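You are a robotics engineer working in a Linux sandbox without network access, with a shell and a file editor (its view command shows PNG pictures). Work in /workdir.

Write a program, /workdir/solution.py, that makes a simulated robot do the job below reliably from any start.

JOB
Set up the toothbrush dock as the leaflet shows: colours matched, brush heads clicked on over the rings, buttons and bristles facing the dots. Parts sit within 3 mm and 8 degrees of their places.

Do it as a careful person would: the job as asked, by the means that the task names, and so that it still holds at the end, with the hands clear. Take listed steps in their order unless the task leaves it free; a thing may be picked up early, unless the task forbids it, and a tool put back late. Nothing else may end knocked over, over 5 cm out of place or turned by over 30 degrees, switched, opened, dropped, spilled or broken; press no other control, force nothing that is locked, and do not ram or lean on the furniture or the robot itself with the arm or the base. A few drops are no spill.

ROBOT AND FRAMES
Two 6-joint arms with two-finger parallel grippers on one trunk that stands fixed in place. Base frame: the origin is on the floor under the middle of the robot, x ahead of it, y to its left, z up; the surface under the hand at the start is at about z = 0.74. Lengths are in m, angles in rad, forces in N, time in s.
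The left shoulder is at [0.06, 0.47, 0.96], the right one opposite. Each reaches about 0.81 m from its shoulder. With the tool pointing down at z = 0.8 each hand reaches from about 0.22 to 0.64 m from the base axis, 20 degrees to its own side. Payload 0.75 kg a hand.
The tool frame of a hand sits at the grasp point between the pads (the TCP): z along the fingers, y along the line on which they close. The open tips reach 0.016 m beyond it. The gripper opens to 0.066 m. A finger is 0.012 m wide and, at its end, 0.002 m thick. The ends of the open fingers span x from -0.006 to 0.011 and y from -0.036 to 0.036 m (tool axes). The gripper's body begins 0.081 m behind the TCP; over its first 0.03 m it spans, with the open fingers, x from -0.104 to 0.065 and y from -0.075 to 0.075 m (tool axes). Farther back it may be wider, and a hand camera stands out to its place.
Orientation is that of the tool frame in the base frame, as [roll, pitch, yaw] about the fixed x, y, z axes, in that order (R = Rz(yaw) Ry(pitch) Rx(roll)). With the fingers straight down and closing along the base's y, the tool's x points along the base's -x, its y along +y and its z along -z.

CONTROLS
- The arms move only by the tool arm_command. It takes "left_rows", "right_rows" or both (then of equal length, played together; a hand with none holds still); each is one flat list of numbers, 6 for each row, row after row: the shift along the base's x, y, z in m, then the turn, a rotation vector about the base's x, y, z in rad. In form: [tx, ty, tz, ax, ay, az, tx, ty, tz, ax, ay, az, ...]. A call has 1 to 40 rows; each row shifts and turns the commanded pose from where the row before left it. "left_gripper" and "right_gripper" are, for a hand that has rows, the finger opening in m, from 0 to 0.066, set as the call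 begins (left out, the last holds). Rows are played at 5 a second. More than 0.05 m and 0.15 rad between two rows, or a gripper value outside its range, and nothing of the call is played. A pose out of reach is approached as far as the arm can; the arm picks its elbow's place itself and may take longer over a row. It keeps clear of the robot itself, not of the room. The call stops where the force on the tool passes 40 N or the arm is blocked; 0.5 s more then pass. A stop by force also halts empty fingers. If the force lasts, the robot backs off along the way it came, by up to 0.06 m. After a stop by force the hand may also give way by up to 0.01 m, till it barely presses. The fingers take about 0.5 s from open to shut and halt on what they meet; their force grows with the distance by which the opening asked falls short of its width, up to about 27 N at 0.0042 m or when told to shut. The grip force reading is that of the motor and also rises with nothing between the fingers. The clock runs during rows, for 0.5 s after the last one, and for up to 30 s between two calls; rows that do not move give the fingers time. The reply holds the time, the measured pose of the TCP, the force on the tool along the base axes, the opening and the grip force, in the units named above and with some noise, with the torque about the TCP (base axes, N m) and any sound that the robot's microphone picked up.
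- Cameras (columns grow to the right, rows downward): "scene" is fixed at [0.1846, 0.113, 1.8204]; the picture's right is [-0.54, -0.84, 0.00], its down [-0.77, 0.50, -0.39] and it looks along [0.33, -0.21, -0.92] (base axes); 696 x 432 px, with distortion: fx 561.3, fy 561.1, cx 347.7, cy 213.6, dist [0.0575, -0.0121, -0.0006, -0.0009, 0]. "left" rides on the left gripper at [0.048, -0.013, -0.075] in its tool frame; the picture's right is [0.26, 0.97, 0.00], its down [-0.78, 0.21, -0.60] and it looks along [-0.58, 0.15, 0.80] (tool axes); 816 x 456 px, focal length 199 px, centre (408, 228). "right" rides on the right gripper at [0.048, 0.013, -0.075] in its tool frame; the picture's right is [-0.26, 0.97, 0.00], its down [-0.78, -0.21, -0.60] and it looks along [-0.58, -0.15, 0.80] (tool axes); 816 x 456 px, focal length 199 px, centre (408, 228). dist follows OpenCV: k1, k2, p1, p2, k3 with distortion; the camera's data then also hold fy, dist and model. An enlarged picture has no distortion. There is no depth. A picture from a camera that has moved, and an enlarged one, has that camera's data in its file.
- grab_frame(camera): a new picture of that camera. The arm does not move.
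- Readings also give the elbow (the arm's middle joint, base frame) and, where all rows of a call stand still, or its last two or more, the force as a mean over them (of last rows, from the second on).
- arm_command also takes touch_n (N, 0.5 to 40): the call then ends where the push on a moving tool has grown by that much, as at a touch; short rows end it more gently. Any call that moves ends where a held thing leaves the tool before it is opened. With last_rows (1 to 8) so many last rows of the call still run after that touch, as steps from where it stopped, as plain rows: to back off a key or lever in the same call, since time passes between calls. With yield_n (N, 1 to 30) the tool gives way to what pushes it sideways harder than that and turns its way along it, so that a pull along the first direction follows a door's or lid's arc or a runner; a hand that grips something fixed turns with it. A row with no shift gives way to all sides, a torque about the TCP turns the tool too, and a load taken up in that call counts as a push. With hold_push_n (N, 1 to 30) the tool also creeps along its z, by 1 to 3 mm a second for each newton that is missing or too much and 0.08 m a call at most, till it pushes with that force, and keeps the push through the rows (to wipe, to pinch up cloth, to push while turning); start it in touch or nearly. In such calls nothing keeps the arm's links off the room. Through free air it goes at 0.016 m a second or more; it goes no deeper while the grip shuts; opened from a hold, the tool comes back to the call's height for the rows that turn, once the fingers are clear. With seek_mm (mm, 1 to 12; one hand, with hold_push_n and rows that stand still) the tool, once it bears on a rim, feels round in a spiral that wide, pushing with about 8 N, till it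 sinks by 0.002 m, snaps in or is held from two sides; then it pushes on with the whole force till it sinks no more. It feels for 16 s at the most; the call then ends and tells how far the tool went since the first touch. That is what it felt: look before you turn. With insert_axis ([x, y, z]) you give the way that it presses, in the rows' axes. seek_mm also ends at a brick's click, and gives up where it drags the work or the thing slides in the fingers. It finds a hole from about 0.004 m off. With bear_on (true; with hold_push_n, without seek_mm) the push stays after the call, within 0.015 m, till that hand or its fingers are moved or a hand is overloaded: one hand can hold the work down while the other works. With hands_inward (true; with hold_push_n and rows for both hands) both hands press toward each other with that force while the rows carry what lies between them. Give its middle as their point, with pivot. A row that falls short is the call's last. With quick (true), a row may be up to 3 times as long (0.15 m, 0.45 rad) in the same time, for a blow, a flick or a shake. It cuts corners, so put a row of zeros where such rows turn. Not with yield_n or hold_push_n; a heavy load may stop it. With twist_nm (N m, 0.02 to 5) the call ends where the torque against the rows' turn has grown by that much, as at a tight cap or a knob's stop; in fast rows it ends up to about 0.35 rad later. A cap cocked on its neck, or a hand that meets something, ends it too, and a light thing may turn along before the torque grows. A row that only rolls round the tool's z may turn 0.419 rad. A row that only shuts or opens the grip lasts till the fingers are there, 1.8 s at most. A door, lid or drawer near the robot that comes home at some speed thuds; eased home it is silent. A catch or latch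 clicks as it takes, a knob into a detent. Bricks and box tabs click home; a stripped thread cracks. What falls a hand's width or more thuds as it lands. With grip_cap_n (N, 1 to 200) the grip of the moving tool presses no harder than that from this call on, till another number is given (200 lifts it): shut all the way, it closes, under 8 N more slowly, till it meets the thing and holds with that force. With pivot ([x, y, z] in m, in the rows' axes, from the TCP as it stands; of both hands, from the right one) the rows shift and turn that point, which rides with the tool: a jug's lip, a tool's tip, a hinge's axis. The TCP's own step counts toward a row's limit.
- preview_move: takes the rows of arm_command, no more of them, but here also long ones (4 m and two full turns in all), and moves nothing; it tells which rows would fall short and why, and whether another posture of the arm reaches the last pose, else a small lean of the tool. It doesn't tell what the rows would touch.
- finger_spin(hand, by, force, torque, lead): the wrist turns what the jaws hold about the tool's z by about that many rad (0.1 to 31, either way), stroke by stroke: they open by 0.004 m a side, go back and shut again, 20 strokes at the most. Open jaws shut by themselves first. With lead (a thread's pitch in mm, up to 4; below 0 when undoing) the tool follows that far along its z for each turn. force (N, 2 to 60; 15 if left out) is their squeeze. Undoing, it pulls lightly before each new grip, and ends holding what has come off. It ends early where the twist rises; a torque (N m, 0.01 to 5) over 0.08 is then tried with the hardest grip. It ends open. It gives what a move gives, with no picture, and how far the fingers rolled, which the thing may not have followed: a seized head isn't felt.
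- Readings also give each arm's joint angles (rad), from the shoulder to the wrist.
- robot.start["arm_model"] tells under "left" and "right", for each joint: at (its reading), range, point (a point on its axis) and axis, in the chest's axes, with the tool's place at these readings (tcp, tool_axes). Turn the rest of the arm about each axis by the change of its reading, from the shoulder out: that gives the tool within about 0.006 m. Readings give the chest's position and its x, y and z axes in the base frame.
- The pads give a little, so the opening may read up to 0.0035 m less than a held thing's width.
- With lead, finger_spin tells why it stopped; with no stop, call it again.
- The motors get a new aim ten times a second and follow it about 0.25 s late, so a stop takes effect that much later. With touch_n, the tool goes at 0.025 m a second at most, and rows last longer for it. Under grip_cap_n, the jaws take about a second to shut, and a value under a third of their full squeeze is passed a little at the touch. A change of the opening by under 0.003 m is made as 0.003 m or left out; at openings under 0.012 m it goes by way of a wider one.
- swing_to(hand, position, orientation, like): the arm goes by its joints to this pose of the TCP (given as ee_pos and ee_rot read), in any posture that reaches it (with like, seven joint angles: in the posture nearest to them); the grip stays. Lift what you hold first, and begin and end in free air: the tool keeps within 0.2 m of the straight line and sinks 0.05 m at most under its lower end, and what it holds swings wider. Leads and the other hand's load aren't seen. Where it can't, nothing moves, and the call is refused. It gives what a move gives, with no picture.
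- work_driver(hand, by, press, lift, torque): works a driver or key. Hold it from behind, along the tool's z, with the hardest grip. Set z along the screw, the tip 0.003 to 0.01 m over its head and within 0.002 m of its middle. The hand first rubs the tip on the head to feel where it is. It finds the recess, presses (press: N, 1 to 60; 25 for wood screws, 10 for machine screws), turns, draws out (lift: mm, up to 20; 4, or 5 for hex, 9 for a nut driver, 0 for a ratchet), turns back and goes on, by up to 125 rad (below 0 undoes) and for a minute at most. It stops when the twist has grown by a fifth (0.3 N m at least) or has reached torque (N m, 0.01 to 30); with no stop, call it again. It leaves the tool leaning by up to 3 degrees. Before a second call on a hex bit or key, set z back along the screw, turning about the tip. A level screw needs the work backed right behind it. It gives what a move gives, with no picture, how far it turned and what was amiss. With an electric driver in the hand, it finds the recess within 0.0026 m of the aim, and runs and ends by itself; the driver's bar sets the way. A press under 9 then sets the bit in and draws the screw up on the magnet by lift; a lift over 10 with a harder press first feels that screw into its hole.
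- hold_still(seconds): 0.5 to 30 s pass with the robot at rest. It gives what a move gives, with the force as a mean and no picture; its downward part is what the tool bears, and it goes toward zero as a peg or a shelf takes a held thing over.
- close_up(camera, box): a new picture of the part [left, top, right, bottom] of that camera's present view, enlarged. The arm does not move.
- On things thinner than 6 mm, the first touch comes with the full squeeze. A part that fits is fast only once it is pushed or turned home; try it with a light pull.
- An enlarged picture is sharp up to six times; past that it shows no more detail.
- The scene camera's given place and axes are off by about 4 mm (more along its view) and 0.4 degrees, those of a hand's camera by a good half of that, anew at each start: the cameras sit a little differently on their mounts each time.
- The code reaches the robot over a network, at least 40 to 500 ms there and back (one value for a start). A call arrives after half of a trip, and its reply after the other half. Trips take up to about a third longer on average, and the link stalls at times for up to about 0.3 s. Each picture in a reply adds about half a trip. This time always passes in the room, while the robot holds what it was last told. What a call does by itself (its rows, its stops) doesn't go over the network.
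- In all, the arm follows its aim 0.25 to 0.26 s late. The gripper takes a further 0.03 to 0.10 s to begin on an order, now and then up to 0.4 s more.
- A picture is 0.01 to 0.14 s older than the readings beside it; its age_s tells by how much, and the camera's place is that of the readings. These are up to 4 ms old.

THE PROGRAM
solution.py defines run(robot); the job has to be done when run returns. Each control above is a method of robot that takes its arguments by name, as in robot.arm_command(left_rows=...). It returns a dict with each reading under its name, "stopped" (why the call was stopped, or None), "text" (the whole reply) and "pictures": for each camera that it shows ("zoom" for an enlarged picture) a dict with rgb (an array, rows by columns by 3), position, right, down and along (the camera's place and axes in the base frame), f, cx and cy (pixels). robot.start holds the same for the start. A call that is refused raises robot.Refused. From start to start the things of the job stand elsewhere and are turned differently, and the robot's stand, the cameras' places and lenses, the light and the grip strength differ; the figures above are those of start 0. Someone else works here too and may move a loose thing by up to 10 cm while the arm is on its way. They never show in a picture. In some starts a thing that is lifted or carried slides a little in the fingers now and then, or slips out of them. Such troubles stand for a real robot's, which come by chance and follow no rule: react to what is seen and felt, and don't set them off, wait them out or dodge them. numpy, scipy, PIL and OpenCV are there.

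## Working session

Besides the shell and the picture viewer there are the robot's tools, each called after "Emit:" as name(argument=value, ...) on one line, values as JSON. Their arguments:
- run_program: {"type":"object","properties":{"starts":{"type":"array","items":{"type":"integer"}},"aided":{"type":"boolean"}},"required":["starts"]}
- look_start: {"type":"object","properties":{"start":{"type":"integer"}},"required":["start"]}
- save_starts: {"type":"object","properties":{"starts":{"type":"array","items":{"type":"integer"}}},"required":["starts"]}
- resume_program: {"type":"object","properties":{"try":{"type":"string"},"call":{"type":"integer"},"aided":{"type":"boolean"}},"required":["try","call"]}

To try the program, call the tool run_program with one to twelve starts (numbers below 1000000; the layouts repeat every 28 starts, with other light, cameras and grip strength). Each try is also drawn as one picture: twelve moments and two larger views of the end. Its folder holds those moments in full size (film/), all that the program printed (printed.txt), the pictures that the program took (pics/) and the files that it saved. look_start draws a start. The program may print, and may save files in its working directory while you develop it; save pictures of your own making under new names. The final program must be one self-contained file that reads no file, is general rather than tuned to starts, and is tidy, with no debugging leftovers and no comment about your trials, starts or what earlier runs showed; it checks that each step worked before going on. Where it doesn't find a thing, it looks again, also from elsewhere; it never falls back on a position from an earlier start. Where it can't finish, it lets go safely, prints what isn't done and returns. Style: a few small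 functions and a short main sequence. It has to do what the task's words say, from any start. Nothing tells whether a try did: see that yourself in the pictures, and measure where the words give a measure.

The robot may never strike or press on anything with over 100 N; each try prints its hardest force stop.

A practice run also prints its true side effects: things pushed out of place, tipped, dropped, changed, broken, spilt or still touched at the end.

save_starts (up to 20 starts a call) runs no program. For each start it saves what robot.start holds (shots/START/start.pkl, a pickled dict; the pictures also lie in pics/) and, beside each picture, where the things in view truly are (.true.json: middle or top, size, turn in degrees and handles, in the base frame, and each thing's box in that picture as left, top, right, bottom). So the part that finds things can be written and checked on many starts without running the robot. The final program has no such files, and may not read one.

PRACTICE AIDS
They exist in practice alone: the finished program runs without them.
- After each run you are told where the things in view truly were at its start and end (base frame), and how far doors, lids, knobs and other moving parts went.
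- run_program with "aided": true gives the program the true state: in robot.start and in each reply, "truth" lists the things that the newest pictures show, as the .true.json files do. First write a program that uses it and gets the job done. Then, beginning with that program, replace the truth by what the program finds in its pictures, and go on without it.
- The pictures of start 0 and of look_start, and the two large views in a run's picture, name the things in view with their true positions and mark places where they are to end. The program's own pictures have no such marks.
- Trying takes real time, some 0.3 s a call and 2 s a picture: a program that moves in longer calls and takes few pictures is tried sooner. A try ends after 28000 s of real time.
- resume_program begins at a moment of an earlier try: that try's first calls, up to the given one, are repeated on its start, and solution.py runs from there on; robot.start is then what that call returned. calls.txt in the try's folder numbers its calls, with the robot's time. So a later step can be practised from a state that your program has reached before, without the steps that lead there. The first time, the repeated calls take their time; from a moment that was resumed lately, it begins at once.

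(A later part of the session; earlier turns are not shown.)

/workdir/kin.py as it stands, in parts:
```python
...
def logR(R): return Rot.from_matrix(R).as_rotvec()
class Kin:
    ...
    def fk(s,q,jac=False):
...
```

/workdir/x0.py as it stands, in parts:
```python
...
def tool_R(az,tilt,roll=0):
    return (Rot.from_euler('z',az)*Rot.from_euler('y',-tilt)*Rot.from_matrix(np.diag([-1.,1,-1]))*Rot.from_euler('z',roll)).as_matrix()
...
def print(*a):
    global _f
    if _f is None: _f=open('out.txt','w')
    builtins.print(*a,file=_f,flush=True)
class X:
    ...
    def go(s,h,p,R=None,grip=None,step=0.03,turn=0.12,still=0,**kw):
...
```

```bash
cd /workdir && python3 -c "
import pickle,numpy as np
np.set_printoptions(precision=1,suppress=True,linewidth=170,formatter={'float':lambda v:'%6.1f'%v})
from kin import *
rec=pickle.load(open('runs/008_start27/rec.pkl','rb'))
K=Kin(pickle.load(open('shots/27/start.pkl','rb')),'right')
q0=rec[0][1]
for i,(t,qc,qm,F,Tq,qj) in enumerate(rec):
    if i<30 or 60<i<80 or i>128:
        print('%3d'%i,'%6.1f'%t,(qc-q0)[1]*1e3//1,(qj-q0)*1e3,(qm-qj)*1e3,Tq)
"
```

```text
  0    7.9 0.0 [ -10.1   -9.5   14.2    7.6   -0.9  -13.8] [   0.9   -0.7    0.9    1.7   -1.5   -1.0] [-0.08, 0.07, 0.0]
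  1    8.9 2.0 [  -6.1   -7.5   10.2   10.6   -2.9  -13.8] [  -0.7    0.0    0.7    1.1   -0.3   -0.4] [0.08, -0.1, 0.02]
  2    9.8 4.0 [  -6.1   -7.5    9.2   10.6   -2.9  -11.8] [   0.7    0.8   -0.2   -0.7    1.0    1.8] [0.03, -0.08, 0.0]
  3   10.8 6.0 [  -4.1   -5.5    9.2   10.6   -2.9   -9.8] [  -0.4   -0.6   -1.1    1.3    1.1   -0.7] [0.05, -0.08, 0.02]
  4   11.8 8.0 [  -3.1   -0.5    3.2   16.6    2.1   -8.8] [   1.0   -0.1   -1.1   -1.1    4.3    2.8] [0.12, -0.12, 0.03]
  5   12.8 10.0 [  -3.1   -0.5    3.2   21.6    2.1   -8.8] [   0.9   -0.4   -0.0   -0.8    2.0    1.3] [-0.08, 0.04, 0.02]
  6   13.8 12.0 [  -1.1   -0.5    3.2   21.6    2.1   -6.8] [   0.4   -0.5   -1.2   -1.6    3.3    1.1] [-0.06, 0.03, -0.01]
  7   14.8 14.0 [   0.9    1.5    2.2   21.6    6.1    4.2] [  -0.5   -0.0    0.3    0.8   -0.1   -1.2] [0.08, -0.11, 0.04]
  8   15.7 16.0 [   2.9    3.5    0.2   21.6    7.1    5.2] [  -0.9   -0.2   -0.5    0.3    0.9    1.4] [0.13, -0.08, 0.02]
  9   16.7 18.0 [   3.9    4.5    0.2   21.6    7.1    9.2] [   0.7   -1.1    1.0   -1.1   -0.7    0.7] [0.05, -0.03, 0.03]
 10   17.6 20.0 [   3.9    8.5   -2.8   28.6   13.1    7.2] [   0.3   -0.1   -1.9   -0.6    0.4    0.6] [0.09, -0.12, 0.0]
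 11   18.7 22.0 [   5.9    8.5   -4.8   28.6   13.1    9.2] [  -0.3    1.5   -2.4   -0.7    2.4   -1.0] [0.03, -0.08, 0.01]
 12   19.6 24.0 [   7.9   10.5   -4.8   28.6   13.1   11.2] [   0.1   -1.2   -0.3   -1.3   -0.1    0.5] [0.02, 0.0, 0.02]
 13   20.6 26.0 [   7.9   13.5   -8.8   30.6   20.1   18.2] [  -0.2   -0.5    0.7   -1.5   -1.2    0.6] [0.05, -0.09, 0.02]
 14   21.6 28.0 [   7.9   13.5   -8.8   33.6   20.1   18.2] [   0.7    0.0   -0.0   -1.0   -0.4   -0.7] [-0.07, 0.03, 0.02]
 15   22.6 30.0 [   9.9   13.5   -8.8   33.6   18.1   19.2] [   0.6    0.2   -0.0   -0.7    0.2    1.6] [-0.03, 0.03, 0.06]
 16   23.6 32.0 [   9.9   18.5  -11.8   38.6   23.1   19.2] [   0.7   -0.3   -1.0   -1.7    1.2    1.4] [0.08, -0.12, 0.03]
 17   24.6 34.0 [  10.9   18.5  -13.8   38.6   25.1   19.2] [   0.7   -0.1   -0.0   -2.2    0.0    2.7] [0.0, -0.07, -0.04]
 18   25.6 35.0 [  12.9   20.5  -13.8   38.6   27.1   30.2] [  -0.4   -0.9   -0.1   -1.9    0.5    1.7] [0.1, -0.1, 0.04]
 19   26.5 37.0 [  12.9   22.5  -15.8   40.6   28.1   32.2] [   0.5   -0.6   -0.5    0.3    1.9   -0.1] [-0.07, 0.04, 0.03]
 20   27.5 39.0 [  12.9   24.5  -16.8   40.6   28.1   32.2] [   0.9    0.1   -0.6    0.5    2.3    0.3] [-0.06, 0.01, 0.02]
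 21   28.5 41.0 [  14.9   25.5  -16.8   44.6   28.1   32.2] [  -1.0   -0.3    0.2   -0.8    0.5    0.6] [-0.01, -0.06, 0.04]
 22   29.5 43.0 [  14.9   27.5  -18.8   47.6   28.1   33.2] [   0.4   -0.9    0.1   -0.4    0.6    0.6] [-0.06, 0.02, 0.02]
 23   30.4 45.0 [  16.9   31.5  -22.8   52.6   34.1   35.2] [  -0.6    0.3   -0.9    1.1    0.5   -3.0] [0.08, -0.11, 0.02]
 24   31.4 47.0 [  16.9   32.5  -23.8   52.6   35.1   35.2] [   0.6   -0.7   -0.5   -0.4    0.2    0.9] [0.13, -0.13, -0.01]
 25   32.4 49.0 [  19.9   36.5  -30.8   56.6   44.1   37.2] [  -0.7   -0.2   -1.3   -0.6    0.9   -0.4] [0.08, -0.13, 0.01]
 26   33.4 51.0 [  19.9   36.5  -30.8   56.6   44.1   39.2] [  -0.3   -0.1   -1.3    1.7    0.5   -3.5] [0.03, -0.09, 0.0]
 27   34.3 53.0 [  19.9   36.5  -32.8   56.6   44.1   49.2] [   1.4   -0.5    0.4   -0.5    0.6   -0.4] [-0.12, 0.08, 0.0]
 28   35.3 55.0 [  21.9   41.5  -36.8   59.6   49.1   49.2] [  -0.1    0.3    0.2    1.7    0.2   -0.7] [0.08, -0.12, 0.02]
 29   36.3 57.0 [  21.9   44.5  -39.8   61.6   51.1   49.2] [   0.4   -0.5    1.2   -1.0   -2.1    1.1] [0.1, -0.11, 0.01]
 61   67.7 -7.0 [  -4.1   29.5    7.2    7.6   -4.9  -11.8] [   0.2   -0.6   -1.0   -0.4    0.5   -1.3] [0.04, 0.01, 0.05]
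 62   68.7 -9.0 [  -4.1   24.5   10.2    2.6  -13.9  -11.8] [   0.1   -0.5    2.3    0.3   -0.7   -0.4] [-0.07, 0.09, 0.0]
 63   69.7 -11.0 [  -8.1   22.5   14.2    2.6  -14.9  -13.8] [   1.6   -0.2    0.5   -1.0    0.0    0.2] [-0.08, 0.08, -0.03]
 64   70.7 -13.0 [  -8.1   20.5   14.2    2.6  -14.9  -25.8] [   0.1   -0.6    1.2   -1.2   -0.3    0.8] [-0.05, 0.04, -0.05]
 65   71.7 -15.0 [ -10.1   18.5   16.2   -1.4  -14.9  -25.8] [   1.1    0.1   -1.1    1.8    1.3   -1.3] [-0.05, 0.09, -0.01]
 66   72.6 -17.0 [ -10.1   17.5   17.2   -1.4  -14.9  -25.8] [   0.8    0.4   -1.4   -0.7    1.4   -0.0] [0.01, 0.02, 0.0]
 67   73.7 -19.0 [ -11.1   13.5   21.2   -4.4  -21.9  -25.8] [   0.5    0.0   -0.7   -0.8    0.3   -0.9] [-0.09, 0.09, -0.02]
 68   74.7 -21.0 [ -11.1   13.5   21.2   -6.4  -21.9  -25.8] [   0.4   -0.4   -0.6   -0.8    0.8   -0.6] [0.04, -0.04, -0.01]
 69   75.7 -23.0 [ -13.1   11.5   23.2   -8.4  -21.9  -27.8] [   1.1   -1.0    0.0   -1.0   -1.2    1.7] [-0.07, 0.09, -0.02]
 70   76.7 -25.0 [ -13.1   10.5   24.2   -8.4  -23.9  -34.8] [  -0.9   -1.6   -0.4    2.0    1.5   -0.6] [-0.08, 0.12, -0.02]
 71   77.8 -27.0 [ -15.1    8.5   26.2   -8.4  -23.9  -41.8] [  -1.2   -0.7   -2.3    1.8    2.3   -2.0] [-0.09, 0.15, -0.02]
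 72   78.7 -29.0 [ -17.1    6.5   28.2  -10.4  -25.9  -41.8] [   0.8   -0.4   -1.6    1.0    1.4   -0.1] [-0.05, 0.09, -0.01]
 73   79.7 -31.0 [ -17.1   -0.5   38.2  -13.4  -37.9  -41.8] [   0.1   -0.3    0.8   -0.3   -0.9    1.8] [-0.06, 0.11, -0.03]
 74   80.7 -33.0 [ -20.1   -0.5   38.2  -13.4  -37.9  -44.8] [   0.4   -0.3   -0.4   -0.3    0.2    0.4] [-0.07, 0.09, -0.06]
 75   81.7 -35.0 [ -20.1   -0.5   40.2  -17.4  -39.9  -44.8] [  -0.2   -1.5    0.1    2.1   -1.2   -2.5] [-0.06, 0.08, -0.03]
 76   82.6 -37.0 [ -20.1   -2.5   40.2  -18.4  -39.9  -44.8] [   0.1   -1.0    2.2    0.2   -1.7   -0.3] [-0.04, 0.07, -0.01]
 77   83.6 -39.0 [ -22.1   -3.5   42.2  -18.4  -40.9  -46.8] [   0.3   -0.7   -1.4   -0.9    0.6   -0.2] [0.01, 0.05, -0.04]
 78   84.6 -40.0 [ -25.1   -5.5   42.2  -18.4  -40.9  -60.8] [  -0.1    0.6   -1.1   -1.0    0.4   -1.0] [-0.11, 0.05, -0.03]
 79   85.6 -42.0 [ -25.1  -10.5   51.2  -22.4  -53.9  -60.8] [   0.0   -0.3   -1.6   -1.5    2.9   -0.0] [-0.09, 0.14, 0.0]
129  134.6 18.0 [   3.9    4.5   -1.8   23.6    7.1    9.2] [   1.0   -0.7    0.2   -1.5   -0.5    0.8] [-0.14, 0.09, -0.01]
130  135.6 18.0 [   3.9    4.5   -1.8   23.6    7.1    9.2] [   1.2   -0.7    1.1   -1.6   -1.5    1.1] [-0.13, 0.09, -0.04]
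131  136.5 18.0 [   3.9    4.5   -1.8   23.6    6.1    9.2] [   1.2   -1.0    2.3   -1.6   -1.3    1.1] [-0.14, 0.07, -0.01]
132  137.5 18.0 [   3.9    4.5   -1.8   23.6    6.1    9.2] [   1.1    0.1    0.8   -0.7    1.1   -0.4] [-0.11, 0.07, 0.06]
133  138.5 -33.0 [ -18.1    1.5   30.2  -13.4  -25.9  -41.8] [   0.6    0.2   -1.4    1.0    0.8   -0.2] [-0.1, 0.1, -0.02]
134  139.4 -33.0 [ -18.1   -0.5   33.2  -18.4  -30.9  -41.8] [   0.4    0.3   -1.5    1.3    0.9   -0.7] [-0.12, 0.14, 0.02]
135  140.4 -33.0 [ -18.1   -0.5   33.2  -18.4  -30.9  -41.8] [   0.1   -0.3   -0.8    1.4    0.8   -1.0] [-0.07, 0.11, -0.03]
136  141.6 28.0 [   7.9   11.5   -1.8   33.6   13.1   18.2] [  -0.7   -1.2    0.9    0.8   -0.4   -1.4] [0.03, -0.12, 0.0]
137  142.5 28.0 [   7.9   11.5   -2.8   33.6   13.1   18.2] [  -0.3    0.6   -1.1    0.9    2.9   -0.9] [0.08, -0.12, 0.03]
138  143.5 28.0 [   7.9   11.5   -2.8   33.6   14.1   18.2] [   0.2    2.0   -3.8    0.7    3.2   -0.3] [0.04, -0.08, 0.0]
139  144.4 -3.0 [  -1.1   13.5    2.2   14.6    0.1   -8.8] [  -0.5   -1.3   -0.6   -0.0    0.1   -0.3] [-0.11, 0.15, -0.05]
140  145.4 -3.0 [  -3.1   11.5    5.2   12.6   -4.9  -11.8] [   1.3    0.3    0.8   -1.1    1.3    1.0] [-0.08, 0.11, -0.02]
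141  146.4 37.0 [  12.9   24.5  -16.8   40.6   27.1   25.2] [   0.8   -0.8    0.0   -1.0   -0.8   -0.4] [0.06, -0.08, 0.02]
142  147.4 37.0 [  12.9   24.5  -18.8   45.6   27.1   25.2] [   0.7   -0.3    0.0    0.6    0.6    0.1] [0.03, -0.08, 0.02]
143  148.4 42.0 [  16.9   29.5  -23.8   45.6   32.1   39.2] [  -0.1    0.9   -1.4   -1.5    1.4    0.8] [0.09, -0.14, -0.01]
144  149.4 42.0 [  16.9   31.5  -23.8   45.6   32.1   39.2] [  -0.8   -1.1   -1.3    1.1    0.1   -1.5] [0.1, -0.08, 0.04]
145  150.3 47.0 [  17.9   32.5  -25.8   49.6   35.1   40.2] [  -0.3    0.5   -0.2    1.6    0.7   -1.6] [0.09, -0.13, 0.06]
146  151.3 47.0 [  17.9   34.5  -27.8   49.6   35.1   40.2] [   0.6   -0.5    1.5    1.2   -0.1   -0.6] [0.08, -0.15, 0.02]
147  152.3 -3.0 [  -1.1   31.5    2.2   12.6    0.1   -8.8] [   0.5   -1.3   -0.0   -0.6    0.8    1.2] [-0.1, 0.14, -0.01]
148  153.3 -3.0 [  -3.1   29.5    3.2   12.6    0.1  -11.8] [   0.4   -0.8   -0.6   -1.2    1.0    0.7] [-0.11, 0.08, -0.02]
149  154.3 -13.0 [  -6.1   18.5   12.2    3.6   -7.9  -20.8] [  -0.4    0.8    0.2   -1.1    0.2    0.9] [-0.1, 0.11, -0.04]
150  155.3 -13.0 [  -8.1   18.5   14.2    3.6   -7.9  -21.8] [   1.2    0.4   -1.5   -0.9    0.3    1.4] [-0.06, 0.14, -0.02]
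151  156.3 -18.0 [ -11.1   13.5   19.2    0.6  -18.9  -23.8] [   0.4    0.2    0.8    0.1    0.3   -0.5] [-0.04, 0.09, 0.0]
152  157.2 -18.0 [ -11.1   11.5   21.2    0.6  -18.9  -23.8] [  -0.2    0.4    0.7    0.4    0.2   -1.2] [-0.14, 0.1, -0.04]
```

```bash
cd /workdir && python3 -c "
import pickle,numpy as np
np.set_printoptions(precision=1,suppress=True,linewidth=190,formatter={'float':lambda v:'%6.1f'%v})
from kin import *
rec=pickle.load(open('runs/008_start27/rec.pkl','rb'))
K=Kin(pickle.load(open('shots/27/start.pkl','rb')),'right')
p0,R0=K.fk(rec[0][1]); pm0,Rm0=K.fk(rec[4][5])
e=lambda R:Rot.from_matrix(R).as_euler('xyz')
for i,(t,qc,qm,F,Tq,qj) in enumerate(rec):
    if i<30 or 58<i<125:
        p,R=K.fk(qc); pm,Rm=K.fk(qj)
        print('%3d'%i,logR(R@R0.T)*1e3,logR(Rm@Rm0.T)*1e3,'|',(e(R)-e(R0))*1e3,(e(Rm)-e(Rm0))*1e3,'|',(pm-p)*1e3)
"; head -30 runs/008_start27/calls.txt
```

```text
  0 [   0.0    0.0    0.0] [  -6.3   -8.8   -0.0] | [   0.0    0.0    0.0] [  11.7    1.8    4.8] | [   1.1   -5.5   -0.0]
  1 [   0.3    3.3   -1.4] [  -1.3   -9.1    3.3] | [  -2.8   -2.2   -2.6] [   8.1    5.6    6.6] | [   0.6   -3.4    1.0]
  2 [   0.5    6.7   -2.8] [   0.0   -9.2    1.4] | [  -5.6   -4.4   -5.2] [   7.1    6.5    4.4] | [   1.3   -3.8    2.0]
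  3 [   0.8   10.0   -4.2] [  -0.9   -7.3    1.6] | [  -8.4   -6.6   -7.7] [   6.3    4.5    4.3] | [   1.0   -3.7    1.4]
  4 [   1.0   13.4   -5.7] [   0.0    0.0    0.0] | [ -11.1   -8.8  -10.3] [   0.0    0.0    0.0] | [   0.8   -3.0    1.0]
  5 [   1.3   16.7   -7.1] [   3.1    3.7   -1.3] | [ -13.9  -11.0  -12.8] [  -5.3   -0.5   -3.5] | [   0.8   -3.2    1.5]
  6 [   1.5   20.1   -8.5] [   3.7    4.3   -1.1] | [ -16.6  -13.3  -15.4] [  -6.2   -0.5   -3.7] | [   0.6   -3.1    2.0]
  7 [   1.8   23.4   -9.9] [   2.9   10.8   -9.2] | [ -19.3  -15.5  -17.9] [ -10.5   -5.7  -13.6] | [  -0.0   -3.4    1.5]
  8 [   2.0   26.7  -11.3] [   2.4   11.7   -8.2] | [ -22.0  -17.8  -20.4] [ -10.9   -6.8  -12.7] | [  -0.1   -3.1    1.6]
  9 [   2.2   30.1  -12.7] [   2.7   13.6  -10.8] | [ -24.7  -20.0  -22.9] [ -12.5   -7.9  -16.0] | [   0.1   -3.4    1.6]
 10 [   2.4   33.4  -14.1] [   1.0   22.6  -11.0] | [ -27.4  -22.3  -25.3] [ -18.0  -15.6  -18.3] | [  -0.4   -3.6    0.5]
 11 [   2.6   36.8  -15.5] [   3.1   22.0  -10.8] | [ -30.1  -24.6  -27.8] [ -19.2  -13.6  -18.6] | [  -0.3   -3.2    1.8]
 12 [   2.8   40.1  -16.9] [   2.1   23.8  -10.6] | [ -32.7  -26.9  -30.2] [ -19.8  -15.7  -18.7] | [  -0.6   -3.1    1.2]
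 13 [   3.0   43.5  -18.3] [   0.5   31.2  -17.7] | [ -35.3  -29.3  -32.7] [ -24.0  -22.2  -27.5] | [  -0.4   -3.8    1.0]
 14 [   3.1   46.8  -19.7] [   2.3   33.4  -18.5] | [ -38.0  -31.6  -35.1] [ -27.1  -22.5  -29.5] | [  -0.2   -4.1    1.5]
 15 [   3.3   50.1  -21.0] [   4.1   32.5  -17.3] | [ -40.6  -33.9  -37.5] [ -27.8  -20.6  -28.6] | [  -0.2   -3.8    2.2]
 16 [   3.5   53.5  -22.4] [   1.7   40.6  -18.8] | [ -43.1  -36.3  -39.9] [ -32.0  -28.2  -31.6] | [  -0.3   -4.1    0.7]
 17 [   3.6   56.8  -23.8] [   1.7   40.6  -17.8] | [ -45.7  -38.6  -42.3] [ -32.0  -28.2  -30.6] | [  -0.1   -4.3    1.8]
 18 [   3.8   60.2  -25.2] [   1.4   46.4  -25.9] | [ -48.3  -41.0  -44.6] [ -35.9  -32.7  -40.3] | [  -0.6   -4.5    1.1]
 19 [   3.9   63.5  -26.6] [   2.4   49.1  -28.3] | [ -50.8  -43.4  -47.0] [ -38.7  -34.1  -43.8] | [  -0.0   -4.7    1.2]
 20 [   4.0   66.9  -28.0] [   1.6   49.7  -28.3] | [ -53.3  -45.8  -49.3] [ -38.5  -35.1  -43.7] | [   0.7   -5.2    1.0]
 21 [   4.2   70.2  -29.3] [   3.2   53.4  -27.3] | [ -55.9  -48.2  -51.6] [ -42.5  -36.7  -44.3] | [  -0.0   -4.7    1.0]
 22 [   4.3   73.6  -30.7] [   5.3   56.0  -29.0] | [ -58.4  -50.6  -53.9] [ -46.0  -37.2  -47.3] | [   0.5   -4.7    1.1]
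 23 [   4.4   76.9  -32.1] [   4.0   64.1  -30.2] | [ -60.8  -53.0  -56.2] [ -50.9  -44.0  -50.3] | [  -0.4   -4.2    0.5]
 24 [   4.5   80.2  -33.4] [   3.2   64.7  -30.2] | [ -63.3  -55.5  -58.5] [ -50.7  -45.0  -50.2] | [   0.3   -4.8    0.7]
 25 [   4.6   83.6  -34.8] [   1.3   72.0  -30.1] | [ -65.8  -57.9  -60.8] [ -54.5  -51.7  -51.5] | [  -0.9   -3.9    0.9]
 26 [   4.7   86.9  -36.2] [   1.8   72.6  -32.0] | [ -68.2  -60.4  -63.0] [ -55.3  -51.9  -53.6] | [  -0.2   -4.6    1.5]
 27 [   4.7   90.3  -37.5] [   6.0   74.4  -41.1] | [ -70.6  -62.8  -65.3] [ -59.6  -50.6  -64.5] | [   0.7   -4.8    2.7]
 28 [   4.8   93.6  -38.9] [   2.9   80.4  -40.0] | [ -73.1  -65.3  -67.5] [ -61.5  -57.1  -63.9] | [   0.1   -4.4    1.6]
 29 [   4.9   97.0  -40.3] [   2.5   83.1  -40.5] | [ -75.5  -67.8  -69.7] [ -63.2  -59.4  -65.0] | [   0.7   -4.6    1.4]
 59 [  -0.3   -3.3    1.4] [ -22.7   15.0    2.5] | [   2.8    2.2    2.6] [   6.1  -26.7    5.0] | [  -1.6   -0.6  -19.2]
 60 [  -0.6   -6.7    2.8] [ -25.2   12.1    3.6] | [-6277.5    4.3    5.2] [  10.2  -26.3    7.7] | [  -1.7   -0.4  -19.7]
 61 [  -0.9  -10.0    4.3] [ -27.0    9.9    4.5] | [-6274.7    6.5    7.9] [  13.3  -26.1    9.8] | [  -1.9    0.0  -20.2]
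 62 [  -1.2  -13.4    5.7] [ -21.7   -0.8    6.2] | [-6271.8    8.6   10.5] [-6265.8  -14.7   13.3] | [  -1.3    1.0  -18.4]
 63 [  -1.5  -16.7    7.1] [ -23.0   -0.7    4.0] | [-6268.9   10.7   13.2] [-6264.8  -15.8   11.5] | [  -0.7   -0.5  -19.2]
 64 [  -1.8  -20.0    8.5] [ -24.9   -5.5   15.0] | [-6266.0   12.8   15.9] [-6259.7  -13.8   24.6] | [  -1.2    0.2  -18.6]
 65 [  -2.1  -23.4   10.0] [ -27.4   -8.4   14.1] | [-6263.1   14.9   18.6] [-6255.6  -13.6   25.4] | [  -0.8   -0.6  -18.8]
 66 [  -2.5  -26.7   11.4] [ -27.4   -8.4   14.1] | [-6260.2   17.0   21.3] [-6255.6  -13.6   25.4] | [  -1.5   -0.2  -19.1]
 67 [  -2.8  -30.1   12.8] [ -23.9  -15.0   14.2] | [-6257.3   19.1   24.0] [-6253.0   -6.4   26.6] | [  -1.1    0.1  -18.4]
 68 [  -3.1  -33.4   14.3] [ -25.1  -16.5   14.8] | [-6254.3   21.1   26.7] [-6250.9   -6.3   28.1] | [  -1.4    0.6  -18.9]
 69 [  -3.5  -36.7   15.7] [ -27.0  -18.5   15.2] | [-6251.3   23.2   29.5] [-6247.9   -6.2   29.7] | [  -1.2   -0.1  -19.1]
 70 [  -3.9  -40.1   17.2] [ -27.5  -21.8   21.6] | [-6248.4   25.2   32.2] [-6244.9   -4.4   37.4] | [  -1.7    0.7  -19.3]
 71 [  -4.2  -43.4   18.6] [ -29.5  -23.9   26.0] | [-6245.4   27.2   35.0] [-6241.8   -4.6   43.1] | [  -1.7    0.2  -19.4]
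 72 [  -4.6  -46.8   20.1] [ -29.3  -26.6   24.6] | [-6242.3   29.2   37.8] [-6239.8   -2.5   42.6] | [  -1.3   -0.1  -19.4]
 73 [  -5.0  -50.1   21.5] [ -24.3  -34.5   26.0] | [-6239.3   31.2   40.6] [-6237.3    6.6   45.2] | [  -1.8    0.0  -18.8]
 74 [  -5.4  -53.4   23.0] [ -25.3  -35.4   25.7] | [-6236.3   33.2   43.4] [-6235.9    6.5   45.5] | [  -1.1   -0.4  -19.4]
 75 [  -5.8  -56.8   24.4] [ -27.8  -38.2   27.0] | [-6233.2   35.1   46.2] [-6231.7    6.6   48.6] | [  -1.3   -0.2  -20.4]
 76 [  -6.2  -60.1   25.9] [ -26.9  -40.3   27.3] | [-6230.2   37.1   49.1] [-6230.7    8.6   49.3] | [  -1.7    0.4  -19.9]
 77 [  -6.6  -63.4   27.3] [ -27.5  -40.8   27.2] | [-6227.1   39.0   51.9] [-6229.8    8.6   49.5] | [  -1.6    0.0  -20.5]
 78 [  -7.0  -66.8   28.8] [ -30.3  -46.2   36.8] | [-6224.0   40.9   54.8] [-6223.3   10.0   62.0] | [  -0.9   -0.4  -20.0]
 79 [  -7.4  -70.1   30.2] [ -26.0  -54.9   38.6] | [-6220.9   42.9   57.7] [-6219.5   19.0   65.6] | [  -1.0   -0.0  -20.0]
 80 [  -7.9  -73.4   31.7] [ -26.5  -57.0   39.2] | [-6217.7   44.8   60.6] [-6217.4   20.0   67.1] | [  -1.4    0.3  -19.8]
 81 [  -8.3  -76.8   33.2] [ -27.2  -57.7   39.5] | [-6214.6   46.6   63.5] [-6216.3   20.0   67.9] | [  -2.5    0.1  -19.6]
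 82 [  -8.8  -80.1   34.6] [ -28.9  -57.9   38.2] | [-6211.4   48.5   66.4] [-6214.9   18.9   67.2] | [  -1.7   -1.1  -20.3]
 83 [  -9.2  -83.4   36.1] [ -30.0  -62.1   39.4] | [-6208.3   50.4   69.4] [-6210.6   20.9   70.2] | [  -1.8   -0.8  -19.8]
 84 [  -9.7  -86.8   37.6] [ -31.3  -63.2   41.0] | [-6205.1   52.2   72.3] [-6208.7   20.6   72.6] | [  -1.5   -0.9  -20.3]
 85 [ -10.2  -90.1   39.0] [ -27.7  -72.6   43.1] | [-6201.9   54.0   75.3] [-6203.6   29.6   77.2] | [  -1.5   -0.5  -20.0]
 86 [ -10.6  -93.4   40.5] [ -26.9  -74.6   43.9] | [-6198.7   55.8   78.3] [-6202.6   31.4   78.5] | [  -1.5   -0.2  -19.4]
 87 [ -11.1  -96.7   42.0] [ -34.5  -83.2   44.7] | [-6195.4   57.6   81.3] [-6189.7   31.5   84.9] | [  -0.9   -1.3  -20.1]
 88 [ -11.6 -100.1   43.5] [ -34.5  -83.2   44.7] | [-6192.2   59.4   84.3] [-6189.7   31.5   84.9] | [  -1.8   -1.0  -20.3]
 89 [ -12.1 -103.4   45.0] [ -35.2  -83.8   44.5] | [-6188.9   61.2   87.3] [-6188.7   31.4   85.1] | [  -1.5   -1.1  -20.8]
 90 [ -11.6 -100.1   43.5] [ -35.2  -83.8   44.5] | [-6192.2   59.4   84.3] [-6188.7   31.4   85.1] | [  -1.0   -1.8  -20.3]
 91 [ -11.1  -96.7   42.0] [ -33.9  -83.9   42.7] | [-6195.4   57.6   81.3] [-6189.7   32.5   82.9] | [  -0.5   -2.5  -19.2]
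 92 [ -10.6  -93.4   40.5] [ -33.5  -80.6   40.2] | [-6198.7   55.8   78.3] [-6192.8   30.7   79.0] | [  -0.4   -3.2  -18.8]
 93 [ -10.2  -90.1   39.0] [ -32.8  -79.8   39.9] | [-6201.9   54.0   75.3] [-6193.9   30.7   78.2] | [  -0.0   -3.8  -18.3]
 94 [  -9.7  -86.8   37.6] [ -31.5  -78.5   41.1] | [-6205.1   52.2   72.3] [-6195.9   30.8   78.6] | [  -0.4   -3.4  -17.2]
 95 [  -9.2  -83.4   36.1] [ -29.7  -79.6   41.1] | [-6208.3   50.4   69.4] [-6196.4   32.8   78.5] | [  -0.3   -3.7  -15.5]
 96 [  -8.8  -80.1   34.6] [ -25.7  -78.1   39.8] | [-6211.4   48.5   66.4] [-6200.7   34.9   75.4] | [   0.1   -3.6  -14.3]
 97 [  -8.3  -76.8   33.2] [ -24.1  -73.4   37.6] | [-6214.6   46.6   63.5] [-6205.8   32.9   71.0] | [   0.3   -3.6  -12.0]
 98 [  -7.9  -73.4   31.7] [ -22.8  -72.0   39.0] | [-6217.7   44.8   60.6] [-6207.9   32.9   71.4] | [  -0.2   -3.4  -11.5]
 99 [  -7.4  -70.1   30.2] [ -16.9  -69.2   28.3] | [-6220.9   42.9   57.7] [-6214.9   35.7   57.8] | [  -0.1   -2.9  -10.2]
100 [  -7.0  -66.8   28.8] [ -16.2  -68.6   28.5] | [-6224.0   40.9   54.8] [-6215.9   35.8   57.6] | [  -0.4   -2.8   -9.6]
101 [  -6.6  -63.4   27.3] [ -16.0  -63.8   28.4] | [-6227.1   39.0   51.9] [-6220.0   32.7   55.5] | [  -0.5   -3.2   -7.9]
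102 [  -6.2  -60.1   25.9] [ -16.0  -63.8   28.4] | [-6230.2   37.1   49.1] [-6220.0   32.7   55.5] | [   0.0   -3.8   -7.4]
103 [  -5.8  -56.8   24.4] [ -13.4  -62.3   27.2] | [-6233.2   35.1   46.2] [-6223.2   33.6   53.0] | [   0.6   -3.8   -5.4]
104 [  -5.4  -53.4   23.0] [ -12.7  -61.7   26.4] | [-6236.3   33.2   43.4] [-6224.2   33.7   51.8] | [   0.7   -4.1   -4.8]
105 [  -5.0  -50.1   21.5] [ -11.0  -58.3   24.9] | [-6239.3   31.2   40.6] [-6228.3   32.6   48.5] | [   0.9   -4.3   -3.2]
106 [  -4.6  -46.8   20.1] [ -10.4  -56.2   26.3] | [-6242.3   29.2   37.8] [-6230.4   31.6   49.0] | [   0.4   -4.1   -2.5]
107 [  -4.2  -43.4   18.6] [  -8.5  -54.1   25.4] | [-6245.4   27.2   35.0] [-6233.6   31.5   46.7] | [   0.6   -4.4   -2.0]
108 [  -3.9  -40.1   17.2] [  -3.4  -50.5   16.7] | [-6248.4   25.2   32.2] [-6240.6   32.9   35.0] | [  -0.3   -3.4   -0.8]
109 [  -3.5  -36.7   15.7] [  -4.3  -48.6   14.9] | [-6251.3   23.2   29.5] [-6241.5   31.0   32.9] | [   0.2   -4.0   -1.3]
110 [  -3.1  -33.4   14.3] [  -1.9  -49.0   13.2] | [-6254.3   21.1   26.7] [-6243.1   33.0   30.5] | [   0.7   -3.9   -0.0]
111 [  -2.8  -30.1   12.8] [  -2.9  -39.4   10.9] | [-6257.3   19.1   24.0] [-6250.0   25.7   25.0] | [   0.3   -4.2   -0.1]
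112 [  -2.5  -26.7   11.4] [  -1.3  -40.7   12.8] | [-6260.2   17.0   21.3] [-6250.1   27.7   27.0] | [   0.3   -3.8    1.2]
113 [  -2.1  -23.4   10.0] [  -2.2  -38.8   13.1] | [-6263.1   14.9   18.6] [-6251.0   25.7   26.8] | [   0.0   -3.7    0.6]
114 [  -1.8  -20.0    8.5] [  -2.9  -32.0   11.4] | [-6266.0   12.8   15.9] [-6255.9   20.5   23.0] | [   0.1   -3.9    0.8]
115 [  -1.5  -16.7    7.1] [  -3.2  -29.2   10.8] | [-6268.9   10.7   13.2] [-6257.8   18.4   21.5] | [   0.8   -3.9    0.4]
116 [  -1.2  -13.4    5.7] [  -1.3  -27.2   10.5] | [-6271.8    8.6   10.5] [-6260.9   18.2   19.9] | [   0.3   -3.6    1.0]
117 [  -0.9  -10.0    4.3] [  -3.2  -21.8   10.5] | [-6274.7    6.5    7.9] [-6263.7   13.1   18.7] | [   0.0   -3.7    0.5]
118 [  -0.6   -6.7    2.8] [  -1.4  -19.7    8.1] | [-6277.5    4.3    5.2] [-6266.8   12.9   15.1] | [   0.7   -3.8    0.7]
119 [  -0.3   -3.3    1.4] [   1.2  -17.2    0.9] | [   2.8    2.2    2.6] [  12.4   13.1    6.1] | [  -0.2   -3.2    1.2]
120 [   0.0    0.0    0.0] [   3.9  -17.3    0.2] | [   0.0    0.0    0.0] [  10.3   15.0    4.6] | [  -0.6   -2.4    2.5]
121 [   0.3    3.3   -1.4] [   1.3   -6.4   -1.7] | [  -2.8   -2.2   -2.6] [   3.9    5.5   -0.1] | [  -1.3   -2.9   -0.1]
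122 [   0.5    6.7   -2.8] [   2.1   -7.0   -1.7] | [  -5.6   -4.4   -5.2] [   3.8    6.5   -0.2] | [  -0.6   -3.4    0.9]
123 [   0.8   10.0   -4.2] [   2.1   -7.0    0.3] | [  -8.4   -6.6   -7.7] [   3.8    6.5    1.8] | [  -0.8   -3.3    1.4]
124 [   1.0   13.4   -5.7] [   0.4    1.9   -1.5] | [ -11.1   -8.8  -10.3] [  -1.8   -1.1   -2.2] | [  -0.9   -3.4   -0.3]
1 3.7 s arm_command
2 6.9 s arm_command
3 7.9 s arm_command
4 8.9 s arm_command
5 9.8 s arm_command
6 10.8 s arm_command
7 11.8 s arm_command
8 12.8 s arm_command
9 13.8 s arm_command
10 14.8 s arm_command
11 15.7 s arm_command
12 16.7 s arm_command
13 17.6 s arm_command
14 18.7 s arm_command
15 19.6 s arm_command
16 20.6 s arm_command
17 21.6 s arm_command
18 22.6 s arm_command
19 23.6 s arm_command
20 24.6 s arm_command
21 25.6 s arm_command
22 26.5 s arm_command
23 27.5 s arm_command
24 28.5 s arm_command
25 29.5 s arm_command
26 30.4 s arm_command
27 31.4 s arm_command
28 32.4 s arm_command
29 33.4 s arm_command
30 34.3 s arm_command
```

```bash
cd /workdir && cat > solution.py <<'EOF'
import sys; sys.path.insert(0,'/workdir')
from x0 import *
from kin import *
def run(robot):
    x=X(robot); D=np.radians
    x.go('left',[0.45,0.40,1.0],tool_R(D(0),D(0))); 
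    x.go('right',[0.42,-0.05,0.95],tool_R(D(45),D(25)),still=3)
    rec=[]
    for ax,step,n in ((5,.002,16),(4,.002,16),(3,.002,16),(0,.0005,14),(1,.0005,14)):
        for sg in [1]*n+[-1]*n+[1]*(n//2):
            row=[0.]*6; row[ax]=sg*step
            r=robot.arm_command(left_rows=row,right_rows=row)
            rec.append((row,r))
    pickle.dump(rec,open('rec.pkl','wb'))
EOF
```

```text
(no output)
```

Emit:
run_program(starts=[27], aided=true)

```text
start 27: the program ran to its end; ended at 193 s after 192 calls; force stops 0; side effects: none; picture: runs/009_start27/film.png
truly, at the start (base frame, m): toothbrush dock middle [0.424, -0.041, 0.761], turned -137.0 degrees; teal toothbrush handle middle [0.429, 0.311, 0.82], turned -78.0 degrees; teal marker ring middle [0.556, -0.453, 0.749], turned -153.0 degrees; pink toothbrush handle middle [0.52, 0.217, 0.82], turned -78.0 degrees; pink marker ring middle [0.416, -0.5, 0.744], turned 35.0 degrees; blue toothbrush handle middle [0.451, 0.203, 0.82], turned -78.0 degrees; blue marker ring middle [0.48, -0.237, 0.744], turned 98.0 degrees; yellow toothbrush handle middle [0.498, 0.325, 0.82], turned -78.0 degrees; yellow marker ring middle [0.434, -0.336, 0.749], turned 130.0 degrees; rinse beaker middle [0.634, -0.192, 0.781], turned 41.0 degrees; sand timer middle [0.427, 0.254, 0.785], turned 30.0 degrees; brush head middle [0.468, -0.299, 0.785], turned -90.0 degrees; brush head middle [0.468, -0.343, 0.785], turned -90.0 degrees; brush head middle [0.468, -0.387, 0.785], turned -90.0 degrees; brush head middle [0.468, -0.431, 0.785], turned -90.0 degrees; brush head tray middle [0.465, -0.365, 0.749], turned -90.0 degrees
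truly, at the end (base frame, m): toothbrush dock middle [0.424, -0.041, 0.761], turned -137.0 degrees; teal toothbrush handle middle [0.429, 0.311, 0.82], turned -78.0 degrees; teal marker ring middle [0.556, -0.453, 0.749], turned -153.0 degrees; pink toothbrush handle middle [0.52, 0.217, 0.82], turned -78.0 degrees; pink marker ring middle [0.416, -0.5, 0.744], turned 35.0 degrees; blue toothbrush handle middle [0.451, 0.203, 0.82], turned -78.0 degrees; blue marker ring middle [0.48, -0.237, 0.744], turned 98.0 degrees; yellow toothbrush handle middle [0.498, 0.325, 0.82], turned -78.0 degrees; yellow marker ring middle [0.434, -0.336, 0.749], turned 130.0 degrees; rinse beaker middle [0.634, -0.192, 0.781], turned 41.0 degrees; sand timer middle [0.427, 0.254, 0.785], turned 30.0 degrees; brush head middle [0.468, -0.299, 0.785], turned -90.0 degrees; brush head middle [0.468, -0.343, 0.785], turned -90.0 degrees; brush head middle [0.468, -0.387, 0.785], turned -90.0 degrees; brush head middle [0.468, -0.431, 0.785], turned -90.0 degrees; handle tray middle [0.435, 0.256, 0.748], turned -78.0 degrees
```

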